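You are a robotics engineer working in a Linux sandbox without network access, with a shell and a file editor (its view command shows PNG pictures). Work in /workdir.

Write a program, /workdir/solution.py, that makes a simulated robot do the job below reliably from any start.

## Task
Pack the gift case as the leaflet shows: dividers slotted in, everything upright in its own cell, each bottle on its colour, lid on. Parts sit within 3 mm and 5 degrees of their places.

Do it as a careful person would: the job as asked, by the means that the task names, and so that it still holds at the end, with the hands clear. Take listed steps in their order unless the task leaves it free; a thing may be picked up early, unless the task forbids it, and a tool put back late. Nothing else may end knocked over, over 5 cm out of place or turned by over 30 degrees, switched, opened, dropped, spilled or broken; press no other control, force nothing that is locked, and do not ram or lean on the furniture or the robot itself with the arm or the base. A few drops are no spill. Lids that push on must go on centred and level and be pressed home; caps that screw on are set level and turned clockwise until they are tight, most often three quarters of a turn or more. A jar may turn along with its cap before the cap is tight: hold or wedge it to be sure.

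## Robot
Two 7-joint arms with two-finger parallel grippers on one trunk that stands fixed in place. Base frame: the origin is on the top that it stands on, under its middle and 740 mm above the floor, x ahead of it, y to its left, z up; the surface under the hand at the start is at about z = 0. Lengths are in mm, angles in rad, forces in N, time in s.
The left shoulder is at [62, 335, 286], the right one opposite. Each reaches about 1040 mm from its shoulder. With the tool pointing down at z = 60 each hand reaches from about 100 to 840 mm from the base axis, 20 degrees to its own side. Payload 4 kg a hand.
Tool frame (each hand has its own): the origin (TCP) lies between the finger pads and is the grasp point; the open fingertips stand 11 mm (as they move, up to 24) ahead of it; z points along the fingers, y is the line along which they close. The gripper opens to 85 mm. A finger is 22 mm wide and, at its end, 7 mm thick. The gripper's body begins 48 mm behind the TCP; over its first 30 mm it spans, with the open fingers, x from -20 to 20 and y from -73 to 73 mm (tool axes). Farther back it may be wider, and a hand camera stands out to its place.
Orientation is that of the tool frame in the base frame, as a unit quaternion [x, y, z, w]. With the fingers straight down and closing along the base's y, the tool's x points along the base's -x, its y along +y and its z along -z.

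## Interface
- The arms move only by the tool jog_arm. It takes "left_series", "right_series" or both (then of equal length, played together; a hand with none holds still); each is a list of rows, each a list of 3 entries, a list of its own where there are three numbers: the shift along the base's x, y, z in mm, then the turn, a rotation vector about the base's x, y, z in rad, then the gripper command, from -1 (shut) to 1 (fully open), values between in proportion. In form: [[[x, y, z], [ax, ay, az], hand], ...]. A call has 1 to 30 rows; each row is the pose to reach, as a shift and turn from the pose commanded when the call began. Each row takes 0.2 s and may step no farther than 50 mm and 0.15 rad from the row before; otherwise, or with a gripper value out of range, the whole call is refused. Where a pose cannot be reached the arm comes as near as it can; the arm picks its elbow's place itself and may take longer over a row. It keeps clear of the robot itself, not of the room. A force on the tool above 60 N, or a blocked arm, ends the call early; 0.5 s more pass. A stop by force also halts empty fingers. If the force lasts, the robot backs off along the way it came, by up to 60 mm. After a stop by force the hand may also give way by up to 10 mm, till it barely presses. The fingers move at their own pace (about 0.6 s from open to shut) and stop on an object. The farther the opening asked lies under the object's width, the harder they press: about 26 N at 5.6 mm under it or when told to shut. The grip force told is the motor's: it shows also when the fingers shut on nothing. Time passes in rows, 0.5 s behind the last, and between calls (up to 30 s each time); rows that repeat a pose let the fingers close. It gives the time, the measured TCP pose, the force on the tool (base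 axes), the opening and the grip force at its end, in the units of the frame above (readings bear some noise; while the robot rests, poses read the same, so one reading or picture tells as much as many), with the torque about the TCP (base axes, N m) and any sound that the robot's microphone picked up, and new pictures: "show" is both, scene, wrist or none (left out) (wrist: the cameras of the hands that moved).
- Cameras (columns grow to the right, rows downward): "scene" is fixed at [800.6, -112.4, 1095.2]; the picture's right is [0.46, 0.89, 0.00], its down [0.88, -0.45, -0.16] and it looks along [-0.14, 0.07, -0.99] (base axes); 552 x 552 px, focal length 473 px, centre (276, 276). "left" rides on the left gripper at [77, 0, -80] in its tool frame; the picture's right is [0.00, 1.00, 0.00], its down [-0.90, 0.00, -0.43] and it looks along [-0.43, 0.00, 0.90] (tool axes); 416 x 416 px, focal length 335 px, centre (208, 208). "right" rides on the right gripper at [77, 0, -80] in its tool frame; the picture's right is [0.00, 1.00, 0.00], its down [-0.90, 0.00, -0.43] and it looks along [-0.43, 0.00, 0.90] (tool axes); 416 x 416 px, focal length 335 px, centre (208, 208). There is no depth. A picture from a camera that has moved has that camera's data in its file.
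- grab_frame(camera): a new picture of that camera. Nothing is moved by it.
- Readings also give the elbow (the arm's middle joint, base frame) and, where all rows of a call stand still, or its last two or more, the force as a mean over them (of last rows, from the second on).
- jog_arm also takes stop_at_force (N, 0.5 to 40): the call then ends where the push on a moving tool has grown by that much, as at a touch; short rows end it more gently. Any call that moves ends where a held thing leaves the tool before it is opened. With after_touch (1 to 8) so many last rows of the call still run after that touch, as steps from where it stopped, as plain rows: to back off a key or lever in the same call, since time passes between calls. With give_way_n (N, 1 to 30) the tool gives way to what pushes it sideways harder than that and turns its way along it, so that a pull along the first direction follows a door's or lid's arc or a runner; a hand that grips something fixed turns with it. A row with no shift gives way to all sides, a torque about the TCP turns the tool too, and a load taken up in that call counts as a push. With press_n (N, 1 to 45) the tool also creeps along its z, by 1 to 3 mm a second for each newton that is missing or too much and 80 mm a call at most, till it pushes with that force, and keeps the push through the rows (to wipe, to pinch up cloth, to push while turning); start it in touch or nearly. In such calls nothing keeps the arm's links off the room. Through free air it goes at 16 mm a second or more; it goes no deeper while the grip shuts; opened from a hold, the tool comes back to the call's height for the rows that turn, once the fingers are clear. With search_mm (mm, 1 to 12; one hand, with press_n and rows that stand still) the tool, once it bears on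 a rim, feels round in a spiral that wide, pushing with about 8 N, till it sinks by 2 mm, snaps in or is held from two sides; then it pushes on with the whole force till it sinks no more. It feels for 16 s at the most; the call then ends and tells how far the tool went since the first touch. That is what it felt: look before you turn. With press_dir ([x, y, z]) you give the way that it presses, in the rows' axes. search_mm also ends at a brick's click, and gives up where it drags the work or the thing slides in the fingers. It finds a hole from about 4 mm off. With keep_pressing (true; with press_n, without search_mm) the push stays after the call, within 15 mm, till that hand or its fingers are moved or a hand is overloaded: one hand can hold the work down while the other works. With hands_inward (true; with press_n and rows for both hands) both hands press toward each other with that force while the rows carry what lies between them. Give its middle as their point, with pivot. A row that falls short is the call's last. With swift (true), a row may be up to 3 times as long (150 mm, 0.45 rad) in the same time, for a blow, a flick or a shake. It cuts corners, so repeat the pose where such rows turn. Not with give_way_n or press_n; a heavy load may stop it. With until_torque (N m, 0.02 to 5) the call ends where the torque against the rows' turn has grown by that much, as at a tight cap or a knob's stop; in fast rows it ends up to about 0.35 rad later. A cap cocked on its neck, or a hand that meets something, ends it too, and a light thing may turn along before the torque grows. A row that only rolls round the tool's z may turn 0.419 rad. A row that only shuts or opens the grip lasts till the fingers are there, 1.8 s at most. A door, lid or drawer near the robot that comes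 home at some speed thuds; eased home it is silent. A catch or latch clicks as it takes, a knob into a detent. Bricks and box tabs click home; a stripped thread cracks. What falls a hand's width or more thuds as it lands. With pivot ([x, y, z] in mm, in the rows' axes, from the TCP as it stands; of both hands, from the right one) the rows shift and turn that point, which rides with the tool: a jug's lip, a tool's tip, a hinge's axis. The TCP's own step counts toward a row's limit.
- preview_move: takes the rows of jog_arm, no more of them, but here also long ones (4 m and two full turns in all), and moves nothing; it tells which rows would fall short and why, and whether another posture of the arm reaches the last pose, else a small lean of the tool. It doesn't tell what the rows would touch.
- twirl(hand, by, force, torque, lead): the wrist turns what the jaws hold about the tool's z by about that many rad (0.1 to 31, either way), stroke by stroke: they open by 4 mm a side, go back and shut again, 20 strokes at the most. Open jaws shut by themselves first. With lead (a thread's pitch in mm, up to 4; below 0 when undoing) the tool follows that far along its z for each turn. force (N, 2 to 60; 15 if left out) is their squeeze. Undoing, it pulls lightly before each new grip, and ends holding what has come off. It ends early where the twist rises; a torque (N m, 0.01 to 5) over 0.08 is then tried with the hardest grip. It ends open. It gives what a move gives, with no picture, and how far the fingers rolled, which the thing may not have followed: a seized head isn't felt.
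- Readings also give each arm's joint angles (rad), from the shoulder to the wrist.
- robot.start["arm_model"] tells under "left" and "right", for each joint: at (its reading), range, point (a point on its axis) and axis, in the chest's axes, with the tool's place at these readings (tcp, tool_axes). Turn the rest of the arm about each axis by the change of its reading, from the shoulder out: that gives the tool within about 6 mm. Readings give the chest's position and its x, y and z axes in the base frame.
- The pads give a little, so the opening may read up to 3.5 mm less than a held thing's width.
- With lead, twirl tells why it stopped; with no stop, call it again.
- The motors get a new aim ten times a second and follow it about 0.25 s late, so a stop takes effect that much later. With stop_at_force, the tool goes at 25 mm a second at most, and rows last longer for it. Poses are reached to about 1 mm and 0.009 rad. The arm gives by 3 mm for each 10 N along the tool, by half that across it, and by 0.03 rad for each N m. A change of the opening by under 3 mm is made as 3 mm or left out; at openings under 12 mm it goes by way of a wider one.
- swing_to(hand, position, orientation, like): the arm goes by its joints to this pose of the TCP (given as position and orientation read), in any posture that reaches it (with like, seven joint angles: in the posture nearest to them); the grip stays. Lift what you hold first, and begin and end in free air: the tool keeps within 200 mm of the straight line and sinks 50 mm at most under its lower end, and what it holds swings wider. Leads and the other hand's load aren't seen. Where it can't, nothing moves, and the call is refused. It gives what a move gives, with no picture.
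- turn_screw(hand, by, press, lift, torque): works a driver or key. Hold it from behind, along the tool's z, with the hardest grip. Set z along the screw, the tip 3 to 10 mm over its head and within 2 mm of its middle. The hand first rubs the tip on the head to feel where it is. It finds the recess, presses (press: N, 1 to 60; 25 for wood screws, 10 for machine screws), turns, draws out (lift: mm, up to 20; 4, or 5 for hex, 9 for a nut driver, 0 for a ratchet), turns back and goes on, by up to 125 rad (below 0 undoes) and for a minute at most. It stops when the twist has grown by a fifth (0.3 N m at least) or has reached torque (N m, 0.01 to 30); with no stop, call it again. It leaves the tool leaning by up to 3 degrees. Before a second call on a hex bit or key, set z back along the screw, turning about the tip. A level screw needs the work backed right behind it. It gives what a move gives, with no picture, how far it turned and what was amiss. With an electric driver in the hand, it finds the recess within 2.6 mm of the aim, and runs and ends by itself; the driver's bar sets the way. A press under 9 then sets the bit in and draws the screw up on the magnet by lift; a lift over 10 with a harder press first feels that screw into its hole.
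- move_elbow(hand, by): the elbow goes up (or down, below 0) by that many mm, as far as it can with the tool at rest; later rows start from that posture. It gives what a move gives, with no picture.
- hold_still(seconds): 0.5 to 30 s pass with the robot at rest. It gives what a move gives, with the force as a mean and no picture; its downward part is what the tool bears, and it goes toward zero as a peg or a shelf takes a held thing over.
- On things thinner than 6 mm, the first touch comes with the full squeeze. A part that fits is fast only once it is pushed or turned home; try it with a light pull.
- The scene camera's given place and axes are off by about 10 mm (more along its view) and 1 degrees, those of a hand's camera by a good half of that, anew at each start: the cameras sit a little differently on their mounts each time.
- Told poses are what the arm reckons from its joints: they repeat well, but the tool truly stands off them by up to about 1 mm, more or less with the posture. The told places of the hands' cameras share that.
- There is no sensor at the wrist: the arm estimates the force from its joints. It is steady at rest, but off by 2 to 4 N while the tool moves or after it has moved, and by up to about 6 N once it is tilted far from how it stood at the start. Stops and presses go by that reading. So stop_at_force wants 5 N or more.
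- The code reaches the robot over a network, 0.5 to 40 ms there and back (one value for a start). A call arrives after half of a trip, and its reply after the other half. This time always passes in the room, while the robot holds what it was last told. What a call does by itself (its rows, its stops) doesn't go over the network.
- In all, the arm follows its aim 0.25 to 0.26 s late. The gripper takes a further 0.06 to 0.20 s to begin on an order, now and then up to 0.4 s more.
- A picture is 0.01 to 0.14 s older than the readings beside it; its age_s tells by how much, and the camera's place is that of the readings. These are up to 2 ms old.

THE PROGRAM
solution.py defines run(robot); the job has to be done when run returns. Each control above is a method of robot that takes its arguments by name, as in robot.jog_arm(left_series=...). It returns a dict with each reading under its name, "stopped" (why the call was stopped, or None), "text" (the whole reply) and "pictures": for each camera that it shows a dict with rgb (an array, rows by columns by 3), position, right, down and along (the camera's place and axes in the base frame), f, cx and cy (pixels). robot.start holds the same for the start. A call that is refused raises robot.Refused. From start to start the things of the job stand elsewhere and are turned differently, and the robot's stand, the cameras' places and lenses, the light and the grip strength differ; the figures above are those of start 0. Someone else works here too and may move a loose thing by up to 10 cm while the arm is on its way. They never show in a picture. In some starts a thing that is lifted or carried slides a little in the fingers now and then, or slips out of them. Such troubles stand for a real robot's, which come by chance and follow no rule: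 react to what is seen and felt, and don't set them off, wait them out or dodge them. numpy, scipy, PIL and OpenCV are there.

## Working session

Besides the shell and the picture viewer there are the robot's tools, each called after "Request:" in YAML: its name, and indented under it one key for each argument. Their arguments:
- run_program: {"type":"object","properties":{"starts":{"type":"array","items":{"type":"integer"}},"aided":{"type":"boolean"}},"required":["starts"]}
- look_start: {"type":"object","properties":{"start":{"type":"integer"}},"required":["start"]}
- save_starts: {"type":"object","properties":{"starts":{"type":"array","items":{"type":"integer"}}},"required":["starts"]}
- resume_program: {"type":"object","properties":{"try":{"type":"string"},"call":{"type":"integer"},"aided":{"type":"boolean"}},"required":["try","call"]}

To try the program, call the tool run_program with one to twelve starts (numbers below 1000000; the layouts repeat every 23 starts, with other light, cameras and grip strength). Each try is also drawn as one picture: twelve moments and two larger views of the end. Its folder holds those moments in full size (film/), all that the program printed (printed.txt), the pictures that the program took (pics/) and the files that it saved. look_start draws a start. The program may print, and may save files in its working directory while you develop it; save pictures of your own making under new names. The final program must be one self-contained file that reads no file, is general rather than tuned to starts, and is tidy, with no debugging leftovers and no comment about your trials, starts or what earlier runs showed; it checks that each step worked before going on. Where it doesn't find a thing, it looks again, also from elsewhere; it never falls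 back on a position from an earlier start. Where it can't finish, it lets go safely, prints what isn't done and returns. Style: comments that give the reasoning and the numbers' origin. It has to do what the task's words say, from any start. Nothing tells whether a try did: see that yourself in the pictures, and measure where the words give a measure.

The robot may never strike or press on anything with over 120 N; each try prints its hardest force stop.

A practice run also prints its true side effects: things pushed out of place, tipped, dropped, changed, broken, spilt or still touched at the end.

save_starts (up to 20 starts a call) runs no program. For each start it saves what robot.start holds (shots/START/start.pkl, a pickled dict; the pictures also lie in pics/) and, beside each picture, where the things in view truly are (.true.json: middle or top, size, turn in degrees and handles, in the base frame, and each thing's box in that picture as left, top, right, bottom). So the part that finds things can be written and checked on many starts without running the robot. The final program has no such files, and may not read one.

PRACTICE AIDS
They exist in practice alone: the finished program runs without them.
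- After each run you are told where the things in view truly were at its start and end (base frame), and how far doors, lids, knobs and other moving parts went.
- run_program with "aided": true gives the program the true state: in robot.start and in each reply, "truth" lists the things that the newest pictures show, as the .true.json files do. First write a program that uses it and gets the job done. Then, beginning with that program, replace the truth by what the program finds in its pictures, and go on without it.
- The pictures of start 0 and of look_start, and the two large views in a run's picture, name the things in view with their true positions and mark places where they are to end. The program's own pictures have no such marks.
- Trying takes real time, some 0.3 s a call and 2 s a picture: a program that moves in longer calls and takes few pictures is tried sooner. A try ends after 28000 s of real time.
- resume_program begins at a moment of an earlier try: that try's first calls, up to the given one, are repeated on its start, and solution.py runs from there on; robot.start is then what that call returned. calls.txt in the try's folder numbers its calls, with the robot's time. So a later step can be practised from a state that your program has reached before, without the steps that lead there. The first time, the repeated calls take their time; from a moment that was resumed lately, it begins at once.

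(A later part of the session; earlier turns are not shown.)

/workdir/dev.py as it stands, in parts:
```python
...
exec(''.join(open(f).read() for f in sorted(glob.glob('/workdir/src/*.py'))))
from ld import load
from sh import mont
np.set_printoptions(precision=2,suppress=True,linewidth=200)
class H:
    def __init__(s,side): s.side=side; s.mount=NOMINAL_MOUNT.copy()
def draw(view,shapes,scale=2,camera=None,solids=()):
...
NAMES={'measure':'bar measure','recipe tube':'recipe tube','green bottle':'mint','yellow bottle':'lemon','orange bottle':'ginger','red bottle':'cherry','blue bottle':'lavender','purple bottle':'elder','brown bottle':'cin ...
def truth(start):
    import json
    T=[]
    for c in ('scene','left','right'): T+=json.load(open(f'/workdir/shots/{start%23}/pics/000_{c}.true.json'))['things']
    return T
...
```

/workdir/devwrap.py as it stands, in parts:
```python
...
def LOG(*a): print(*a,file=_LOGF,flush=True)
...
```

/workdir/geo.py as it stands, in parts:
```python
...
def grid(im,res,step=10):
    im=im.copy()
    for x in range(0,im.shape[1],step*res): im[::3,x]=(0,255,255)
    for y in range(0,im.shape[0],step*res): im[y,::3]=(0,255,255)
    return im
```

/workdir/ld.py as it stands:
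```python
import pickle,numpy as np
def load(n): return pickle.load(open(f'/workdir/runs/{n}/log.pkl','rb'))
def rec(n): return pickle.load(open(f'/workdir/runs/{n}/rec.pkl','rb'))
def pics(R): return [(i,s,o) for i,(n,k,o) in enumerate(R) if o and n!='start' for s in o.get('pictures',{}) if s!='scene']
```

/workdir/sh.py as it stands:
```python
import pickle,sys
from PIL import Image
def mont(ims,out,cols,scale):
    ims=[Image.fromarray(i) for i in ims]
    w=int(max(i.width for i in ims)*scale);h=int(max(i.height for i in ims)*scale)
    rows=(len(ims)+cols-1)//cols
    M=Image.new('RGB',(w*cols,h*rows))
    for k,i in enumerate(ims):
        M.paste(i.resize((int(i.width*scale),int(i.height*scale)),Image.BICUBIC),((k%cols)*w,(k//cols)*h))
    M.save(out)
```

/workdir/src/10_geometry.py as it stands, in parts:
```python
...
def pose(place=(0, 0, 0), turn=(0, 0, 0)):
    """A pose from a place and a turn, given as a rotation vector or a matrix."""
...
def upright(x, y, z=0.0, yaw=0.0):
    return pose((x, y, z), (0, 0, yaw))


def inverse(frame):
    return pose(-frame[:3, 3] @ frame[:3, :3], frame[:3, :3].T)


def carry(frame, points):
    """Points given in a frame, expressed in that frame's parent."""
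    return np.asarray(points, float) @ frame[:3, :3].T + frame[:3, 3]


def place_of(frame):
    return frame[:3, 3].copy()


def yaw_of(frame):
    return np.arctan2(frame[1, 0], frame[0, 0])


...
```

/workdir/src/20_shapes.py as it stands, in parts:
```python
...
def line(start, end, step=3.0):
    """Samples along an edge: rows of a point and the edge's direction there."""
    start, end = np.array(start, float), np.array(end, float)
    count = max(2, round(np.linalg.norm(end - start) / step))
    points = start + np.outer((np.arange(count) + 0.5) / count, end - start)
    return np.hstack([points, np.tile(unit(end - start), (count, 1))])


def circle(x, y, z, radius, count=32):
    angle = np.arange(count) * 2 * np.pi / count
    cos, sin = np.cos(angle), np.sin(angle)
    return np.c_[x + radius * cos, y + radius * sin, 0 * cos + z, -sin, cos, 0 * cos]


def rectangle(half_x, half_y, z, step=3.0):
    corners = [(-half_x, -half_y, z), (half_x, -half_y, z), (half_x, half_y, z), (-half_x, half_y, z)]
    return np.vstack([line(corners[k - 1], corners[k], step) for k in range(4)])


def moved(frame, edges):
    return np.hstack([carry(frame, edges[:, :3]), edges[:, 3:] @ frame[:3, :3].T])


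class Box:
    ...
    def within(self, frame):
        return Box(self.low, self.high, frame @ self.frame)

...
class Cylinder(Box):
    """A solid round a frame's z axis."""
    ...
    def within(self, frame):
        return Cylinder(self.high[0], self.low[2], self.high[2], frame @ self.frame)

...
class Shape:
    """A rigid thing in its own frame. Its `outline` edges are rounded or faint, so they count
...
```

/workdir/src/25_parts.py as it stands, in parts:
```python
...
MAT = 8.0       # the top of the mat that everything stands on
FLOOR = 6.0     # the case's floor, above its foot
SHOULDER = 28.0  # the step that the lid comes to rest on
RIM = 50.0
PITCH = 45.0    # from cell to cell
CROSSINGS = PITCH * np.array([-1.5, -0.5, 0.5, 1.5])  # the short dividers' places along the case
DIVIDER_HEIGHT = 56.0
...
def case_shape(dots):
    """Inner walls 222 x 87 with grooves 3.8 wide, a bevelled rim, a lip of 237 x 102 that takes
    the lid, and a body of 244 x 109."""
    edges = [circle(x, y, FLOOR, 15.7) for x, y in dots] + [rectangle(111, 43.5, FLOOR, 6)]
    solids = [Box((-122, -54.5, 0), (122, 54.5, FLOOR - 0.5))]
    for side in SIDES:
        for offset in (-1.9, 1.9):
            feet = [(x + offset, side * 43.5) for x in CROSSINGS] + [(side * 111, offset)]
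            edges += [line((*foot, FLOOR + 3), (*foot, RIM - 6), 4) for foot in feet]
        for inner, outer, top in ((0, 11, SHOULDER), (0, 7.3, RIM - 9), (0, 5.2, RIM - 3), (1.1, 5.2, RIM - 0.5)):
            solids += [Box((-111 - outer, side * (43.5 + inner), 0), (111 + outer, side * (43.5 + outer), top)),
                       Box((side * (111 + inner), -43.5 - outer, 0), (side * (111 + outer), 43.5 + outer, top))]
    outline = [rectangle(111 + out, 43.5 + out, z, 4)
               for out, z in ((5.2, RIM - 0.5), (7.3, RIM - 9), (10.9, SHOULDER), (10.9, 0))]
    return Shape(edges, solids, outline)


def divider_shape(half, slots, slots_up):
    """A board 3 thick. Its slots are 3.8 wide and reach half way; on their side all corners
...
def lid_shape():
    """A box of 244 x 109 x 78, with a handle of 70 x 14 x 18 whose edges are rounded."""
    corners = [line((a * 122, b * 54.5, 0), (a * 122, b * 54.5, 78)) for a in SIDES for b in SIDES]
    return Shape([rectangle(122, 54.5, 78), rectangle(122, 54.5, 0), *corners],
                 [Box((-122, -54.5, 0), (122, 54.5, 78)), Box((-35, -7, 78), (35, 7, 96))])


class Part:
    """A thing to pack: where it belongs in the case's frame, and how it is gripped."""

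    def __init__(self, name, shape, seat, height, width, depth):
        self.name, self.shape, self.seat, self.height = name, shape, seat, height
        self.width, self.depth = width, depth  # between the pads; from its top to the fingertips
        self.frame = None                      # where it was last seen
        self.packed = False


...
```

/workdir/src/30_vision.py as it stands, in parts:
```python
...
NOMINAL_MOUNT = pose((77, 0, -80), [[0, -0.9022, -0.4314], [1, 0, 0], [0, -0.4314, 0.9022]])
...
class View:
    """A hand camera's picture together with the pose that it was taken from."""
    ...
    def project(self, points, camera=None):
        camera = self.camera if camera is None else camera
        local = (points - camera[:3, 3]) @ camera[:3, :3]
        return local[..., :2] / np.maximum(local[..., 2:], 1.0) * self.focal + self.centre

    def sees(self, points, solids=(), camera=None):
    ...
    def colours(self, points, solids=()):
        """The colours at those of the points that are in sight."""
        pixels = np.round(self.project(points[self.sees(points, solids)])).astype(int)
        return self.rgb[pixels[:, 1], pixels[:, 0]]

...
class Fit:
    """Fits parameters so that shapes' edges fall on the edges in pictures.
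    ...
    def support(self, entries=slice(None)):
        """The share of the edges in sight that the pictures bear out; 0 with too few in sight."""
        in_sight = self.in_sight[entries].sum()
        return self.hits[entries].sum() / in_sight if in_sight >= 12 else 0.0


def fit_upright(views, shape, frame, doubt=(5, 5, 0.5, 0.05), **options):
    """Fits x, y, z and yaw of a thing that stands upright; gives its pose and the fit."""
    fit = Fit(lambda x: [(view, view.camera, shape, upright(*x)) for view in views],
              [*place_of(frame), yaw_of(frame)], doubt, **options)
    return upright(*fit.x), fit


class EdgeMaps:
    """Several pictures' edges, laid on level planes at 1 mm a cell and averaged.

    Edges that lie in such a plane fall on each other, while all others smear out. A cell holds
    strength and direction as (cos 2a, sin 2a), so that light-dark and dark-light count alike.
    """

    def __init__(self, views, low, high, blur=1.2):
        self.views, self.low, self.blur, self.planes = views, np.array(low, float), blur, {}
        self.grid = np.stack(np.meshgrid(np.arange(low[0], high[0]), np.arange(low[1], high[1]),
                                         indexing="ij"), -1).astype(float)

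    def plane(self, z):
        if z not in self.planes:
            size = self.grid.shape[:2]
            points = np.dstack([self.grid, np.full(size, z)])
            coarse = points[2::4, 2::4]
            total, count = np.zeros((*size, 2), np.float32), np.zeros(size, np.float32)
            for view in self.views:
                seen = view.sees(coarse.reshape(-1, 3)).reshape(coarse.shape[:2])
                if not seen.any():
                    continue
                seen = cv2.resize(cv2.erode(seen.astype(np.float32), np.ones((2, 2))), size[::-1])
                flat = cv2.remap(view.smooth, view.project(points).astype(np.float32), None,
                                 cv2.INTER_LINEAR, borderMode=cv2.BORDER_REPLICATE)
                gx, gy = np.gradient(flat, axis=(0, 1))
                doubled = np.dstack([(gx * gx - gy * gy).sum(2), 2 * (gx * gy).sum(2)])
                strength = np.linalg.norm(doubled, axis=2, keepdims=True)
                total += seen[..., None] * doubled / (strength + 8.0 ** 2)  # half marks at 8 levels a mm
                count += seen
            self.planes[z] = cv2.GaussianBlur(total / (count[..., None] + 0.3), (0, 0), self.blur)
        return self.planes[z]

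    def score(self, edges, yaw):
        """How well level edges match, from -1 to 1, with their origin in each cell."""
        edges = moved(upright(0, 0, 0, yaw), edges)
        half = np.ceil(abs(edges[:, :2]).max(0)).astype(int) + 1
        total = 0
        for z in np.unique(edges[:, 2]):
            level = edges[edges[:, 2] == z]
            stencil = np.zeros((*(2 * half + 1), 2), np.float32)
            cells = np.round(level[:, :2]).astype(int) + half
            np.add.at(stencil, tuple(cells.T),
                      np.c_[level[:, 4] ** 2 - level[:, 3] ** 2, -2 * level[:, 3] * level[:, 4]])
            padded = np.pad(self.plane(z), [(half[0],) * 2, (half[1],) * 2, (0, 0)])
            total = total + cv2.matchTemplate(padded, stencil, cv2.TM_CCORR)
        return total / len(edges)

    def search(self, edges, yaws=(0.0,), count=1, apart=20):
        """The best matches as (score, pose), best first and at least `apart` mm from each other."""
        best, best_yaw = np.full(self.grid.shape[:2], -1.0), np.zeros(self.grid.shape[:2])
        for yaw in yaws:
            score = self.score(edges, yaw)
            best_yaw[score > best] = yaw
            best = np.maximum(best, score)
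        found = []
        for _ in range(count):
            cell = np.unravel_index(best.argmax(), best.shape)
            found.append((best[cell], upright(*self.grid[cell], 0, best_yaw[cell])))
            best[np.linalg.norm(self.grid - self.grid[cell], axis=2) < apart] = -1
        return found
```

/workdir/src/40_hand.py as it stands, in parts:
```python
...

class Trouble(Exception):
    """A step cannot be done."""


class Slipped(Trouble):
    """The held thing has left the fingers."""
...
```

View /workdir/v/a.png

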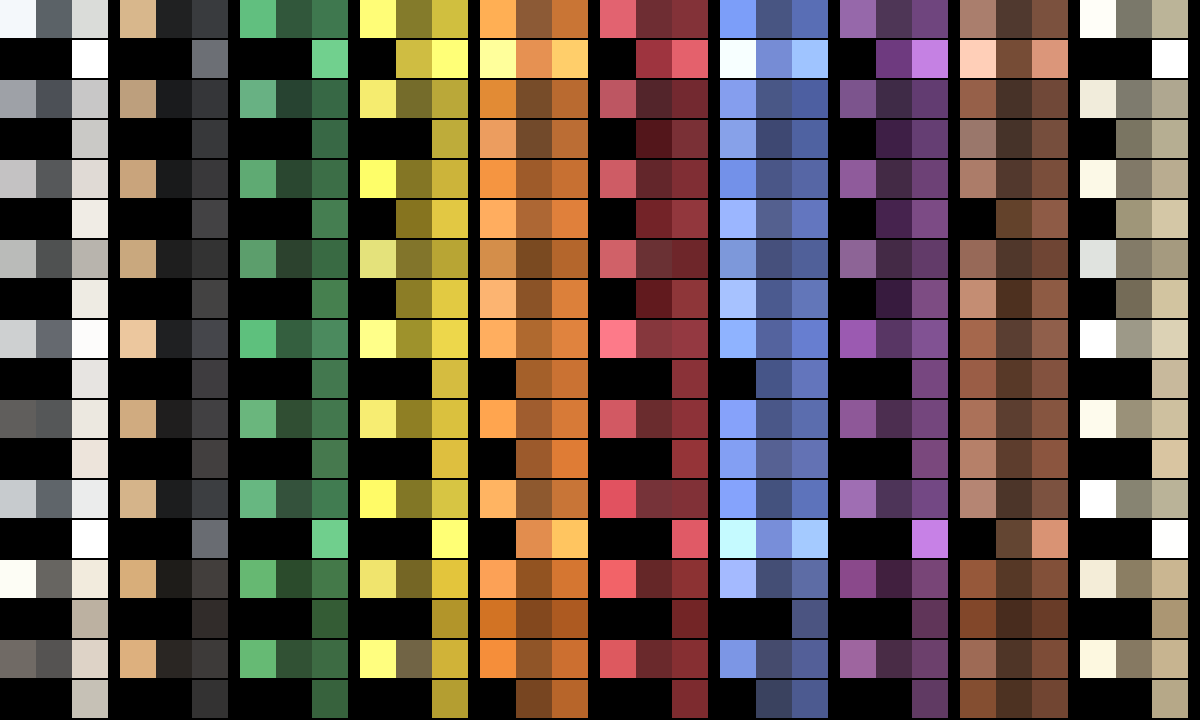

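```bash
cd /workdir && cat > t11.py <<'E'
from t5 import *
F=pickle.load(open('col.pkl','rb')); ks=sorted({k[0] for k in F})
def tone(c):
    l=np.log(np.asarray(c,float)+10); return l-0.65*l.mean(-1,keepdims=True)
lab={(k,p.name):np.median(np.vstack([F[k,s,p.name][1] for s in('left','right')]),0) for k in ks for p in items}
dots={p.name:np.median([np.median(F[k,s,p.name][2],0) for k in ks for s in('left','right')],0) for p in items}
nom={p.name:np.median([lab[k,p.name] for k in ks],0) for p in items}
for n in nom: print(n,nom[n].round(),dots[n].round(),(nom[n]/dots[n]).round(2))
for k in ks:
    A=tone([lab[k,p.name] for p in items]); B=tone([nom[p.name] for p in items])
    Cm=np.linalg.norm(A[:,None]-B[None],axis=2); M=Cm+Cm.T-np.diag(Cm)[:,None]-np.diag(Cm)[None]+np.eye(10)*9
    i,j=np.unravel_index(M.argmin(),M.shape)
    print(k,np.diag(Cm).round(2),'margin',M.min().round(2),items[i].name,items[j].name,min(sum(len(F[k,s,p.name][1]) for s in('left','right')) for p in items))
ims=[]
for k in range(23):
    st=pickle.load(open(f'shots/{k}/start.pkl','rb')); p=st['pictures']['scene']; ld=[t for t in truth(k) if 'long' in t['name']][0]['centre']
    g=np.stack(np.meshgrid(np.arange(-70,70.),np.arange(-140,140.),indexing='ij'),-1)+np.array(ld[:2])+[-35,290]
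    d=np.dstack([g,np.full(g.shape[:2],14)])-p['position']; z=d@p['along']
    ims.append(cv2.remap(np.asarray(p['rgb']),np.dstack([d@p['right']/z*p['f']+p['cx'],d@p['down']/z*p['f']+p['cy']]).astype(np.float32),None,cv2.INTER_LINEAR))
mont(ims,'v/a.png',5,0.8)
E
python t11.py
```

```text
measure [86. 88. 90.] [233. 228. 220.] [0.37 0.39 0.41]
recipe tube [30. 30. 30.] [62. 61. 62.] [0.49 0.49 0.48]
green bottle [48. 78. 51.] [ 66. 120.  78.] [0.73 0.65 0.65]
yellow bottle [131. 118.  40.] [214. 191.  62.] [0.61 0.62 0.64]
orange bottle [160.  93.  46.] [203. 118.  52.] [0.79 0.79 0.88]
red bottle [106.  44.  46.] [136.  50.  56.] [0.78 0.88 0.83]
blue bottle [ 79.  91. 140.] [ 92. 110. 178.] [0.86 0.83 0.79]
purple bottle [73. 44. 71.] [116.  70. 125.] [0.63 0.63 0.57]
brown bottle [81. 57. 45.] [128.  82.  63.] [0.64 0.7  0.72]
cream bottle [134. 123. 106.] [200. 181. 152.] [0.67 0.68 0.7 ]
3 [0.07 0.05 0.1  0.06 0.18 0.07 0.09 0.13 0.05 0.06] margin 0.32 measure cream bottle 582
6 [0.07 0.07 0.13 0.13 0.19 0.14 0.06 0.1  0.07 0.06] margin 0.33 orange bottle yellow bottle 421
9 [0.   0.08 0.07 0.05 0.03 0.07 0.   0.04 0.04 0.02] margin 0.47 measure cream bottle 542
10 [0.05 0.   0.09 0.   0.11 0.06 0.06 0.06 0.08 0.02] margin 0.43 red bottle brown bottle 563
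921 [0.11 0.06 0.13 0.13 0.07 0.13 0.04 0.17 0.06 0.13] margin 0.31 measure cream bottle 225
922 [0.01 0.02 0.   0.13 0.   0.   0.01 0.07 0.08 0.08] margin 0.47 measure cream bottle 240
923 [0.08 0.04 0.09 0.04 0.12 0.1  0.07 0.13 0.02 0.06] margin 0.35 measure cream bottle 176
928 [0.1  0.1  0.08 0.08 0.16 0.07 0.09 0.14 0.15 0.07] margin 0.29 measure cream bottle 232
938 [0.06 0.15 0.02 0.49 0.09 0.05 0.14 0.01 0.1  0.06] margin 0.19 yellow bottle orange bottle 165
```

View /workdir/v/a.png

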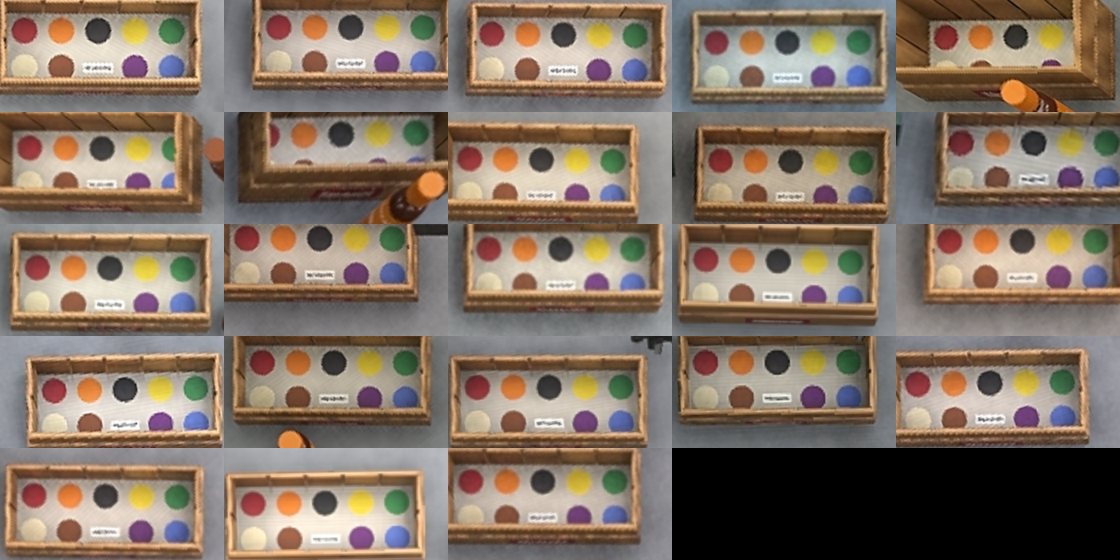

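```bash
cd /workdir
python - <<'E'
s=open('src/25_parts.py').read()
a=s.index('class Part:')
s=s[:a]+'''class Thing:
    """Something on the mat. `marks` are the level edges that it is searched by, and `half` is
    half the size of its footprint."""

    def __init__(self, name, shape, marks, half):
        self.name, self.shape, self.half = name, shape, np.array(half, float)
        self.marks = moved(upright(0, 0, MAT), np.vstack(marks))
        self.frame = None  # where it was last seen


class Case(Thing):
    def __init__(self, dots):
        self.dots = [circle(x, y, FLOOR, 15.7) for x, y in dots]
        super().__init__("case", case_shape(self.dots), [*self.dots, rectangle(114, 46.5, RIM, 2)], (122, 54.5))


class Part(Thing):
    """A thing to pack. Heights of its foot count from its seat, which is a pose in the case."""

    depth = 16     # from its top down to the fingertips
    release = 0    # the height at which the fingers let go
    push = 10      # N; well above the 2 to 4 N by which the force reading errs
    packed = False

    def __init__(self, name, shape, marks, half, seat):
        super().__init__(name, shape, marks, half)
        self.seat = seat


class Divider(Part):
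    height, width, opening = DIVIDER_HEIGHT, 3, 14  # the lid may stand just 25 mm from a divider
    entry, entered = RIM - FLOOR, RIM - FLOOR - 6   # it first meets the case; it is in the grooves

    def __init__(self, name, half, slots, slots_up, seat):
        marks = [line((-half, y, self.height), (half, y, self.height), 2) for y in (-1.5, 1.5)]
        # Crosswise marks beyond the ends count against an edge that runs on.
        marks += [line((side * x, -2, self.height), (side * x, 2, self.height), 1.5)
                  for side in SIDES for x in np.arange(half, half + 12, 3)]
        super().__init__(name, divider_shape(half, slots, slots_up), marks, (half, 1.5), seat)


class ShortDivider(Divider):
    """It is held right over the crossing, so the fingertips must stop above the long divider.
    From there it slides down its grooves."""

    entry, release = DIVIDER_HEIGHT, Part.depth + 1


class Item(Part):
    """A bottle, the tube or the measure, as a stack of cylinders (radius, bottom, top). All three
    end in a top of 28 mm whose edge is chamfered by about 1 mm."""

    width, opening = 28, 40
    entry, entered = DIVIDER_HEIGHT, RIM - FLOOR - 6

    def __init__(self, name, column, row, stack, colours):
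        self.height, self.colours = stack[-1][2] + 1, colours
        outline = [circle(0, 0, z, radius, 48) for radius, bottom, top in stack
                   for z in np.linspace(bottom, top, round((top - bottom) / 3) + 1)]
        solids = [Cylinder(radius - 0.1, bottom, top) for radius, bottom, top in stack]
        shape = Shape([circle(0, 0, self.height - 0.5, 13.5)], [*solids, Cylinder(10, 0, self.height - 1)], outline)
        super().__init__(name, shape, [circle(0, 0, self.height, 14, 64)], (stack[0][0],) * 2,
                         upright(column * PITCH, row * PITCH / 2, FLOOR))


class Lid(Part):
    height, width, opening = 96, 14, 36
    entry, entered = RIM - SHOULDER, RIM - SHOULDER - 6
    push = 30

    def __init__(self):
        super().__init__("lid", lid_shape(), [rectangle(122, 54.5, 78), rectangle(35, 7, 94, 1)], (122, 54.5),
                         upright(0, 0, SHOULDER))


def leaflet():
    """The parts in the leaflet's order. Row 1 is the one with the black dot. The colours are
    those of an item's side and of its top in an evenly exposed picture."""
    parts = [Divider("long divider", 113.5, CROSSINGS, True, upright(0, 0, FLOOR))]
    parts += [ShortDivider(f"short divider {k + 1}", 46, [0], False, upright(x, 0, FLOOR, np.pi / 2))
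              for k, x in enumerate(CROSSINGS)]
    parts += [Item("measure", 0, -1, [(18, 0, 1), (14, 69, 85)], [(86, 88, 90), (200, 200, 200)]),
              Item("recipe tube", 0, 1, [(17, 1, 67), (14, 72, 89)], [(30, 30, 30), (210, 175, 130)])]
    parts += [Item(name + " bottle", column, row, [(19.5, 4, 62), (14, 77, 93)], colours)
              for name, column, row, *colours in (
                  ("green", 2, 1, (48, 78, 51), (100, 180, 120)),
                  ("yellow", 1, 1, (131, 118, 40), (250, 245, 115)),
                  ("orange", -1, 1, (160, 93, 46), (250, 165, 85)),
                  ("red", -2, 1, (106, 44, 46), (220, 92, 100)),
                  ("blue", 2, -1, (79, 91, 140), (135, 162, 245)),
                  ("purple", 1, -1, (73, 44, 71), (145, 90, 155)),
                  ("brown", -1, -1, (81, 57, 45), (168, 112, 90)),
                  ("cream", -2, -1, (134, 123, 106), (252, 248, 228)))]
    return parts + [Lid()]
'''
s=s.replace("edges = [circle(x, y, FLOOR, 15.7) for x, y in dots] + [rectangle(111, 43.5, FLOOR, 6)]","edges = [*dots, rectangle(111, 43.5, FLOOR, 6)]")
open('src/25_parts.py','w').write(s)

s=open('src/30_vision.py').read()
a=s.index('    def search(self, edges')
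s=s[:a]+'''    def occupy(self, thing):
        """Keeps later searches 12 mm clear of a thing's footprint."""
        own = (self.grid - place_of(thing.frame)[:2]) @ thing.frame[:2, :2]
        self.free &= (abs(own) > thing.half + 12).any(2)

    def matches(self, edges, yaws, count, apart):
        """Yields the best matches as (score, pose), best first and `apart` mm from each other."""
        best, best_yaw = np.full(self.free.shape, -1.0), np.zeros(self.free.shape)
        for yaw in yaws:
            score = self.score(edges, yaw)
            best_yaw[score > best] = yaw
            best = np.maximum(best, score)
        for _ in range(count):
            best[~self.free] = -1
            cell = np.unravel_index(best.argmax(), best.shape)
            yield best[cell], upright(*self.grid[cell], MAT, best_yaw[cell])
            best[np.linalg.norm(self.grid - self.grid[cell], axis=2) < apart] = -1
'''
s=s.replace('''    def __init__(self, views, low, high, blur=1.2):
        self.views, self.low, self.blur, self.planes = views, np.array(low, float), blur, {}
        self.grid = np.stack(np.meshgrid(np.arange(low[0], high[0]), np.arange(low[1], high[1]),
                                         indexing="ij"), -1).astype(float)
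''','''    def __init__(self, views, blur):
        self.views, self.blur, self.planes = views, blur, {}
        # The whole table top in front of the leaflet.
        self.grid = np.stack(np.meshgrid(np.arange(260.0, 780), np.arange(-600.0, 680), indexing="ij"), -1)
        self.free = np.ones(self.grid.shape[:2], bool)
''')
open('src/30_vision.py','w').write(s)
E
cat > src/35_bench.py <<'E'


# ------------------------------------------------------------------------------------------
# The bench: where everything stands
# ------------------------------------------------------------------------------------------

class Trouble(Exception):
    """A step cannot be done."""


class Missing(Trouble):
    """A thing is not where it was last seen."""


def tone(colours):
    """Colours on a scale where hue counts fully, and exposure by a third."""
    logs = np.log(np.asarray(colours, float) + 10)
    return logs - 0.65 * logs.mean(-1, keepdims=True)


def median_colour(samples):
    samples = np.vstack(samples)
    return np.median(samples, 0) if len(samples) else np.full(3, 128.0)


class Bench:
    def __init__(self):
        self.parts = leaflet()
        self.case = Case([place_of(part.seat)[:2] for part in self.parts
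                          if isinstance(part, Item) and part.name != "measure"])

    def loose(self, kind=Part):
        return [part for part in self.parts if isinstance(part, kind) and not part.packed]

    def where(self, thing):
        return self.case.frame @ thing.seat if thing is not self.case and thing.packed else thing.frame

    def solids(self, *but):
        return [solid.within(self.where(thing)) for thing in [self.case, *self.parts]
                if thing not in but and thing.frame is not None for solid in thing.shape.solids]

    def refit(self, thing, views, frame=None, reaches=(12, 8, 5, 3, 2, 1.5)):
        """Measures a thing anew near a pose; false if the pictures do not show it there."""
        frame = thing.frame if frame is None else frame
        doubt = (5, 5, 0.5, 1e-4 if isinstance(thing, Item) else 0.03)
        frame, fit = fit_upright(views, thing.shape, frame, doubt, reaches=reaches, solids=self.solids(thing))
        LOG("refit", thing.name, place_of(frame), round(yaw_of(frame), 3), round(fit.support(), 2), fit.in_sight.sum())
        if fit.support() >= SUPPORT:
            thing.frame = frame
        return fit.support() >= SUPPORT

    def spot_case(self, views):
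        """Finds the empty case with cameras that are not yet calibrated, hence in blurred maps."""
        score, frame = next(EdgeMaps(views, 2.5).matches(self.case.marks, np.arange(0, np.pi, 0.03), 1, 0))
        LOG("spot", score, place_of(frame), yaw_of(frame))
        # The black dot tells which way round it stands; the place across from it is white.
        dark, light = (median_colour([view.colours(carry(frame, circle(0, row * PITCH / 2, FLOOR, 5)[:, :3]))
                                      for view in views]).sum() for row in (1, -1))
        self.case.frame = frame if dark < light else frame @ upright(0, 0, 0, np.pi)

    def calibrate(self, hand, views):
        """Fits a hand camera's mount together with the case; false if the pictures disagree.
        The dots come first, since they lie too far apart to be taken for each other."""
        x = [*place_of(self.case.frame), yaw_of(self.case.frame), 0, 0, 0, 0, 0, 0]
        for shape, reaches in ((Shape(self.case.dots, self.case.shape.solids), (16, 16, 12, 8, 5, 3, 2, 1.5)),
                               (self.case.shape, (2.5, 1.5, 1.5))):
            fit = Fit(lambda x: [(view, view.tool @ NOMINAL_MOUNT @ pose(x[4:7], x[7:]), shape, upright(*x[:4]))
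                                 for view in views], x, [10, 10, 1, 0.05] + [6] * 3 + [0.015] * 3, reaches)
            x = fit.x
        LOG("calibrate", hand.side, x[:4], x[4:7], x[7:] * 1e3, round(fit.support(), 2))
        if fit.support() >= 0.7:
            hand.mount, self.case.frame = NOMINAL_MOUNT @ pose(x[4:7], x[7:]), upright(*x[:4])
        return fit.support() >= 0.7

    def find_case(self, views, maps):
        """Finds the case again; false if it is not seen. Nobody turns it right round."""
        if self.refit(self.case, views, reaches=(3, 2, 1.5)):
            return True
        yaws = yaw_of(self.case.frame) + np.arange(-1, 1, 0.02)
        return any(self.refit(self.case, views, frame, (5, 3, 2, 1.5))
                   for _, frame in maps.matches(self.case.marks, yaws, 12, 10))

    def find_all(self, views):
        """Finds the case and all loose parts afresh. A part that is not seen is left without a pose."""
        for part in self.loose():
            part.frame = None
        maps = EdgeMaps(views, 1.2)
        if not self.find_case(views, maps):
            return
        maps.occupy(self.case)
        self.find_alike(self.loose(Lid), views, maps)
        self.find_items(self.loose(Item), views, maps)
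        short = self.loose(ShortDivider)
        self.find_alike([part for part in self.loose(Divider) if part not in short], views, maps)
        self.find_alike(short, views, maps)

    def find_alike(self, parts, views, maps):
        """Gives parts of one oblong shape the best matches that a fit bears out."""
        if parts:
            yaws = np.arange(0, np.pi, 2.2 / parts[0].half[0])  # the ends stay within the maps' blur
            matches = maps.matches(parts[0].marks, yaws, len(parts) + 6, 15)
            for part in parts:
                if any(self.refit(part, views, frame, (3, 2, 1.5)) for _, frame in matches):
                    maps.occupy(part)

    def find_items(self, items, views, maps):
        """Finds the round tops, and shares them out among the items by colour."""
        if not items:
            return
        marks = np.vstack(list({item.height: item.marks for item in items}.values()))
        # True tops score 0.5 or more, anything else under 0.3.
        matches = list(maps.matches(marks, [0], len(items), 28))
        frames = [frame for score, frame in matches if score > 0.33]
        if not frames:
            return
        known = self.solids()
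        seen = [self.colours_at(frame, views, known + [Cylinder(19.5, 0, 94, other) for other in frames
                                                       if other is not frame]) for frame in frames]
        apart = np.linalg.norm(tone(seen)[:, None] - tone([item.colours for item in items]), axis=3)
        costs = apart @ (1.0, 0.5)  # tops are often overexposed
        LOG("tops", np.array([s for s, _ in matches]))
        pairs = list(zip(*linear_sum_assignment(costs)))
        LOG("costs", np.array([costs[a, b] for a, b in pairs]), "margin", min([costs[a, d] + costs[c, b] - costs[a, b] - costs[c, d] for a, b in pairs for c, d in pairs if a != c] or [9]).__round__(2))
        for found, item in pairs:
            items[item].frame = frames[found]
        for item in items:
            if item.frame is not None and self.refit(item, views, reaches=(3, 2, 1.5)):
                maps.occupy(item)
            else:
                item.frame = None

    @staticmethod
    def colours_at(frame, views, solids):
        """The colours of the side and the top of whichever item stands at a place."""
        sides, tops = [np.zeros((0, 3))], []
        for view in views:
            eye = carry(inverse(frame), place_of(view.camera))
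            tops.append(view.colours(carry(frame, circle(0, 0, 90, 5, 8)[:, :3]), solids))
            if np.hypot(*eye[:2]) > 0.25 * eye[2]:  # from steeper above, the shoulder hides the label
                angles = np.arctan2(eye[1], eye[0]) + np.linspace(-0.7, 0.7, 5)
                points = [(14 * np.cos(angle), 14 * np.sin(angle), z) for angle in angles for z in range(12, 37, 6)]
                sides.append(view.colours(carry(frame, points), solids))
        return median_colour(sides), median_colour(tops)
E
python - <<'E'
s=open('/workdir/src/35_bench.py').read()
s=s.replace('class Trouble(Exception):','''SUPPORT = 0.45  # the share of its edges that must be found for a thing to count as seen


class Trouble(Exception):''',1)
open('/workdir/src/35_bench.py','w').write(s)
s=open('/workdir/src/40_hand.py').read()
s=s.replace('''class Trouble(Exception):
    """A step cannot be done."""


''','')
open('/workdir/src/40_hand.py','w').write(s)
s=open('/workdir/dev.py').read()
s=s.replace("from ld import load\n","from ld import load\ndef LOG(*a):\n    if VERB: print(*a)\nVERB=[1]\n",1)
open('/workdir/dev.py','w').write(s)
E
cat > t12.py <<'E'
from dev import *
def surveys():
    for k in (3,6,9,10):
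        R=rec(f'010_start{k}'); yield k,[(s,o) for i,s,o in pics(R)]
for k,D in surveys():
    if len(sys.argv)>1 and str(k) not in sys.argv[1:]: continue
    hs={s:H(s) for s in ('left','right')}; V=[View(hs[s],o) for s,o in D]; B=Bench(); t0=time.time()
    sv=V[:8]+V[12:20]
    B.spot_case(sv); t1=time.time()
    for s in hs: B.calibrate(hs[s],[v for v in V if v.hand.side==s])
    t2=time.time(); B.find_all(V); print(k,'times',t1-t0,t2-t1,time.time()-t2)
    T=truth(k); out=[]
    for p in B.parts:
        c=[t['centre'][:2] for t in T if NAMES.get(p.name,'short') in t['name']]
        out.append(None if p.frame is None else round(min(np.linalg.norm(np.array(c)-p.frame[:2,3],axis=1)),1))
    print(k,*out)
E
python t12.py 3 9
```

```text
spot 0.4604507386684418 [523.  19.   8.] 1.56
calibrate left [525.06  19.97   8.71   1.57] [ -1.49   3.03 -13.74] [-1.65  1.88 -6.04] 0.92
calibrate right [525.13  20.28   8.83   1.57] [ 1.53 -1.72 -1.27] [ 1.45 -0.52  3.52] 0.89
refit case [525.08  20.08   8.78] 1.571 0.9 8247
refit lid [ 450.24 -269.94    8.26] 1.572 0.92 2410
tops [0.73 0.73 0.7  0.64 0.63 0.61 0.61 0.59 0.54 0.53]
costs [0.23 0.09 0.14 0.27 0.11 0.17 0.16 0.22 0.23 0.24] margin 0.47
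refit measure [481.18 338.08   9.8 ] -0.0 0.85 806
refit recipe tube [615.24 408.95   8.03] 0.0 0.99 872
refit green bottle [461.15 443.98   7.71] -0.0 0.9 776
refit yellow bottle [383.92 298.94   8.32] -0.0 0.91 939
refit orange bottle [385.86  96.92   7.85] 0.0 0.89 1561
refit red bottle [698.2  293.07   7.81] -0.0 0.96 653
refit blue bottle [412.09  -6.9    7.88] 0.0 0.88 2212
refit purple bottle [610.07 266.01   7.98] 0.0 0.96 1016
refit brown bottle [517.   182.97   8.33] 0.0 0.94 1466
refit cream bottle [553.13 374.06   8.14] 0.0 0.9 913
refit long divider [ 560.41 -269.84    8.04] 1.572 0.72 2287
refit short divider 1 [ 610.31 -205.      7.45] 1.572 0.73 1201
refit short divider 2 [ 610.37 -335.02    7.22] 1.572 0.71 933
refit short divider 3 [ 660.29 -205.05    7.26] 1.57 0.71 1014
refit short divider 4 [305.3  561.06   7.97] 3.11 0.32 301
refit short divider 4 [ 660.   -335.04    7.14] 1.567 0.65 967
3 times 22.70556092262268 1.5783064365386963 64.15532088279724
3 0.4 0.3 0.4 0.3 0.0 0.2 0.2 0.2 0.1 0.2 0.2 0.1 0.1 0.0 0.1 0.2
spot 0.509281575679779 [475. -24.   8.] 1.56
calibrate left [474.93 -30.43   8.07   1.57] [ 1.49 -4.41 -4.65] [-2.92  3.24 -9.65] 0.93
calibrate right [475.44 -30.35   8.65   1.57] [-0.81  4.25  3.66] [-7.89  6.01  7.76] 0.9
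refit case [475.16 -30.38   8.3 ] 1.571 0.91 8639
refit lid [ 400.32 -320.46    7.9 ] 1.571 0.9 1989
tops [0.72 0.69 0.67 0.65 0.63 0.61 0.59 0.58 0.57 0.52]
costs [0.26 0.04 0.17 0.31 0.21 0.08 0.06 0.16 0.25 0.18] margin 0.57
refit measure [428.17 298.56   9.02] -0.0 0.88 730
refit recipe tube [451.32 373.56   7.52] 0.0 0.99 859
refit green bottle [602.25 361.27   6.94] 0.0 0.97 902
refit yellow bottle [345.29 243.52   7.49] 0.0 0.94 667
refit orange bottle [633.37  -1.46   7.88] -0.0 0.85 1343
refit red bottle [646.07 288.4    7.04] 0.0 0.93 859
refit blue bottle [340.14 -59.29   7.41] 0.0 0.86 1420
refit purple bottle [565.19 292.36   7.35] 0.0 0.91 1118
refit brown bottle [347.28 173.62   7.03] -0.0 0.94 735
refit cream bottle [495.15 289.43   7.66] -0.0 0.93 1118
refit long divider [ 510.35 -320.25    9.09] 1.572 0.83 2166
refit short divider 1 [ 610.77 -385.15    7.44] 1.574 0.75 807
refit short divider 2 [ 610.43 -255.31    7.93] 1.571 0.78 978
refit short divider 3 [ 560.48 -385.26    8.08] 1.573 0.8 981
refit short divider 4 [ 560.42 -255.39    8.07] 1.574 0.84 1359
9 times 21.10331916809082 1.5398411750793457 65.56044292449951
9 0.4 0.8 0.5 0.5 0.6 0.5 0.5 0.8 0.6 0.6 0.6 0.3 0.7 0.5 0.6 0.6
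```

```bash
cd /workdir && python - <<'E'
s=open('src/30_vision.py').read()
a=s.index('class EdgeMaps:'); b=s.index('    def occupy')
s=s[:a]+'''class EdgeMaps:
    """Several pictures' edges, laid on level planes over the table and averaged.

    Edges that lie in such a plane fall on each other, while all others smear out. A cell holds
    strength and direction as (cos 2a, sin 2a), so that light-dark and dark-light count alike.
    Edges are taken at every mm, and then pooled in cells of 2 mm.
    """

    def __init__(self, views, blur):
        self.views, self.blur, self.planes = views, blur, {}
        self.fine = np.stack(np.meshgrid(np.arange(260.0, 780), np.arange(-600.0, 680), indexing="ij"), -1)
        self.grid = self.fine[::2, ::2]
        self.free = np.ones(self.grid.shape[:2], bool)

    def plane(self, z):
        if z not in self.planes:
            size = self.fine.shape[:2]
            points = np.dstack([self.fine, np.full(size, z)])
            coarse = points[2::4, 2::4]
            total, count = np.zeros((*size, 2), np.float32), np.zeros(size, np.float32)
            for view in self.views:
                seen = view.sees(coarse.reshape(-1, 3)).reshape(coarse.shape[:2])
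                if not seen.any():
                    continue
                seen = cv2.resize(cv2.erode(seen.astype(np.float32), np.ones((2, 2))), size[::-1])
                x, y, width, height = cv2.boundingRect((seen > 0).astype(np.uint8))
                window = np.s_[max(y - 2, 0):y + height + 2, max(x - 2, 0):x + width + 2]
                flat = cv2.remap(view.smooth, view.project(points[window]).astype(np.float32), None,
                                 cv2.INTER_LINEAR, borderMode=cv2.BORDER_REPLICATE)
                gx, gy = np.gradient(flat, axis=(0, 1))
                doubled = np.dstack([(gx * gx - gy * gy).sum(2), 2 * (gx * gy).sum(2)])
                strength = np.linalg.norm(doubled, axis=2, keepdims=True)
                total[window] += seen[window][..., None] * doubled / (strength + 8.0 ** 2)  # half at 8 levels a mm
                count += seen
            self.planes[z] = cv2.GaussianBlur(total / (count[..., None] + 0.3), (0, 0), self.blur)[::2, ::2]
        return self.planes[z]

    def score(self, edges, yaw):
        """How well level edges match, from -1 to 1, with their origin in each cell."""
        edges = moved(upright(0, 0, 0, yaw), edges)
        half = np.ceil(abs(edges[:, :2]).max(0) / 2).astype(int)
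        total = 0
        for z in np.unique(edges[:, 2]):
            level = edges[edges[:, 2] == z]
            stencil = np.zeros((*(2 * half + 1), 2), np.float32)
            cells = np.round(level[:, :2] / 2).astype(int) + half
            np.add.at(stencil, tuple(cells.T),
                      np.c_[level[:, 4] ** 2 - level[:, 3] ** 2, -2 * level[:, 3] * level[:, 4]])
            padded = np.pad(self.plane(z), [(half[0],) * 2, (half[1],) * 2, (0, 0)])
            total = total + cv2.matchTemplate(padded, stencil, cv2.TM_CCORR)
        return total / len(edges)

'''+s[b:]
open('src/30_vision.py','w').write(s)
s=open('src/35_bench.py').read()
s=s.replace("self.refit(part, views, frame, (3, 2, 1.5))","self.refit(part, views, frame, (4, 3, 2, 1.5))").replace("self.refit(item, views, reaches=(3, 2, 1.5))","self.refit(item, views, reaches=(4, 3, 2, 1.5))")
open('src/35_bench.py','w').write(s)
E
python t12.py | grep -v "^refit.*bottle\|calibr"; sed -n 86,87p runs/008_start18/printed.txt | cut -c1-400
```

```text
spot 0.4541909098625183 [524.  18.   8.] 1.56
refit case [525.08  20.08   8.78] 1.571 0.9 8247
refit lid [ 450.24 -269.94    8.26] 1.572 0.92 2410
tops [0.7  0.7  0.64 0.62 0.62 0.6  0.6  0.55 0.5  0.49]
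costs [0.09 0.22 0.14 0.27 0.12 0.15 0.17 0.23 0.24 0.24] margin 0.47
refit measure [481.18 338.08   9.8 ] -0.0 0.85 805
refit recipe tube [615.24 408.95   8.03] 0.0 0.99 872
refit long divider [ 560.5  -269.78    8.63] 1.573 0.72 2278
refit short divider 1 [ 610.31 -205.01    7.44] 1.572 0.73 1201
refit short divider 2 [ 610.4  -335.02    7.22] 1.572 0.72 933
refit short divider 3 [ 660.36 -205.      7.25] 1.569 0.7 1014
refit short divider 4 [ 660.04 -335.02    7.11] 1.567 0.66 967
3 times 8.016426801681519 1.6269383430480957 29.417271614074707
3 0.5 0.3 0.4 0.4 0.0 0.2 0.2 0.2 0.1 0.1 0.2 0.2 0.1 0.0 0.1 0.2
spot 0.47267812490463257 [526. -86.   8.] 1.56
refit case [524.53 -80.28   8.27] 1.57 0.92 8413
refit lid [ 449.44 -370.28    7.68] 1.571 0.92 2270
tops [0.73 0.71 0.69 0.67 0.66 0.6  0.58 0.58 0.52 0.5 ]
costs [0.14 0.05 0.14 0.1  0.19 0.28 0.2  0.28 0.25 0.18] margin 0.58
refit measure [635.28 239.42   9.66] -0.0 0.8 597
refit recipe tube [510.16 333.73   7.9 ] 0.0 0.98 1166
refit long divider [ 559.52 -370.18    8.04] 1.571 0.88 2204
refit short divider 1 [ 659.54 -435.16    7.57] 1.572 0.91 715
refit short divider 2 [ 659.54 -305.09    7.51] 1.571 0.89 1130
refit short divider 3 [ 609.6  -435.19    7.66] 1.571 0.81 696
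refit short divider 4 [ 609.46 -305.22    7.72] 1.571 0.82 1334
6 times 7.910666227340698 1.5343098640441895 28.542229890823364
6 0.5 0.5 0.5 0.4 0.6 0.6 0.3 0.5 0.2 0.6 0.7 0.6 0.6 0.4 0.5 0.6
spot 0.5045075416564941 [474. -24.   8.] 1.56
refit case [475.16 -30.38   8.29] 1.571 0.91 8639
refit lid [ 400.33 -320.46    7.88] 1.571 0.9 1989
tops [0.69 0.66 0.65 0.63 0.6  0.58 0.56 0.56 0.55 0.52]
costs [0.25 0.19 0.04 0.29 0.2  0.08 0.17 0.07 0.23 0.19] margin 0.57
refit measure [428.16 298.56   9.02] 0.0 0.88 730
refit recipe tube [451.32 373.56   7.52] 0.0 0.99 857
refit long divider [ 510.37 -320.24    9.06] 1.572 0.83 2167
refit short divider 1 [ 610.81 -385.13    7.36] 1.573 0.74 807
refit short divider 2 [ 610.5  -255.28    7.85] 1.571 0.78 976
refit short divider 3 [ 560.5  -385.25    8.01] 1.573 0.8 982
refit short divider 4 [ 560.35 -255.4     8.11] 1.574 0.85 1358
9 times 8.051961421966553 1.6486461162567139 24.893369674682617
9 0.4 0.8 0.6 0.6 0.5 0.5 0.5 0.8 0.6 0.6 0.6 0.4 0.7 0.5 0.6 0.6
spot 0.46953341364860535 [530. -82.   8.] 1.5899999999999999
refit case [524.98 -79.34   8.6 ] 1.572 0.9 8325
refit lid [ 450.   -369.66    8.18] 1.571 0.92 2234
tops [0.71 0.69 0.68 0.67 0.61 0.6  0.59 0.57 0.57 0.48]
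costs [0.35 0.09 0.18 0.21 0.1  0.09 0.1  0.24 0.23 0.29] margin 0.51
refit measure [681.4  243.16   9.45] 0.0 0.83 412
refit recipe tube [479.38 311.71   8.14] 0.0 0.95 1114
refit long divider [ 560.08 -369.78    8.44] 1.57 0.89 2159
refit short divider 1 [ 610.11 -435.12    8.56] 1.573 0.92 679
refit short divider 2 [ 610.15 -304.81    8.37] 1.572 0.89 1284
refit short divider 3 [ 660.13 -434.98    8.17] 1.571 0.9 599
refit short divider 4 [ 660.17 -304.87    8.07] 1.571 0.88 1014
10 times 6.489394426345825 1.3358361721038818 22.692323446273804
10 0.2 0.2 0.2 0.1 0.2 1.3 0.9 1.1 0.9 0.6 1.0 1.2 1.3 0.9 1.0 0.3
short up r 160.4 [ 560. -121.  200.] [ -0.2  -0.2 -54.9] [2.8 0.  2.8] F [1.4, 0.7, -0.8] w 0.0 25.2 stopped in row 4 (right hand): the held thing left the tool; the commanded pose is now the measured one 
   held up short [ 14.9   0.2 109.1] [560.0, -106.0, 36.0] 90.0 0
```

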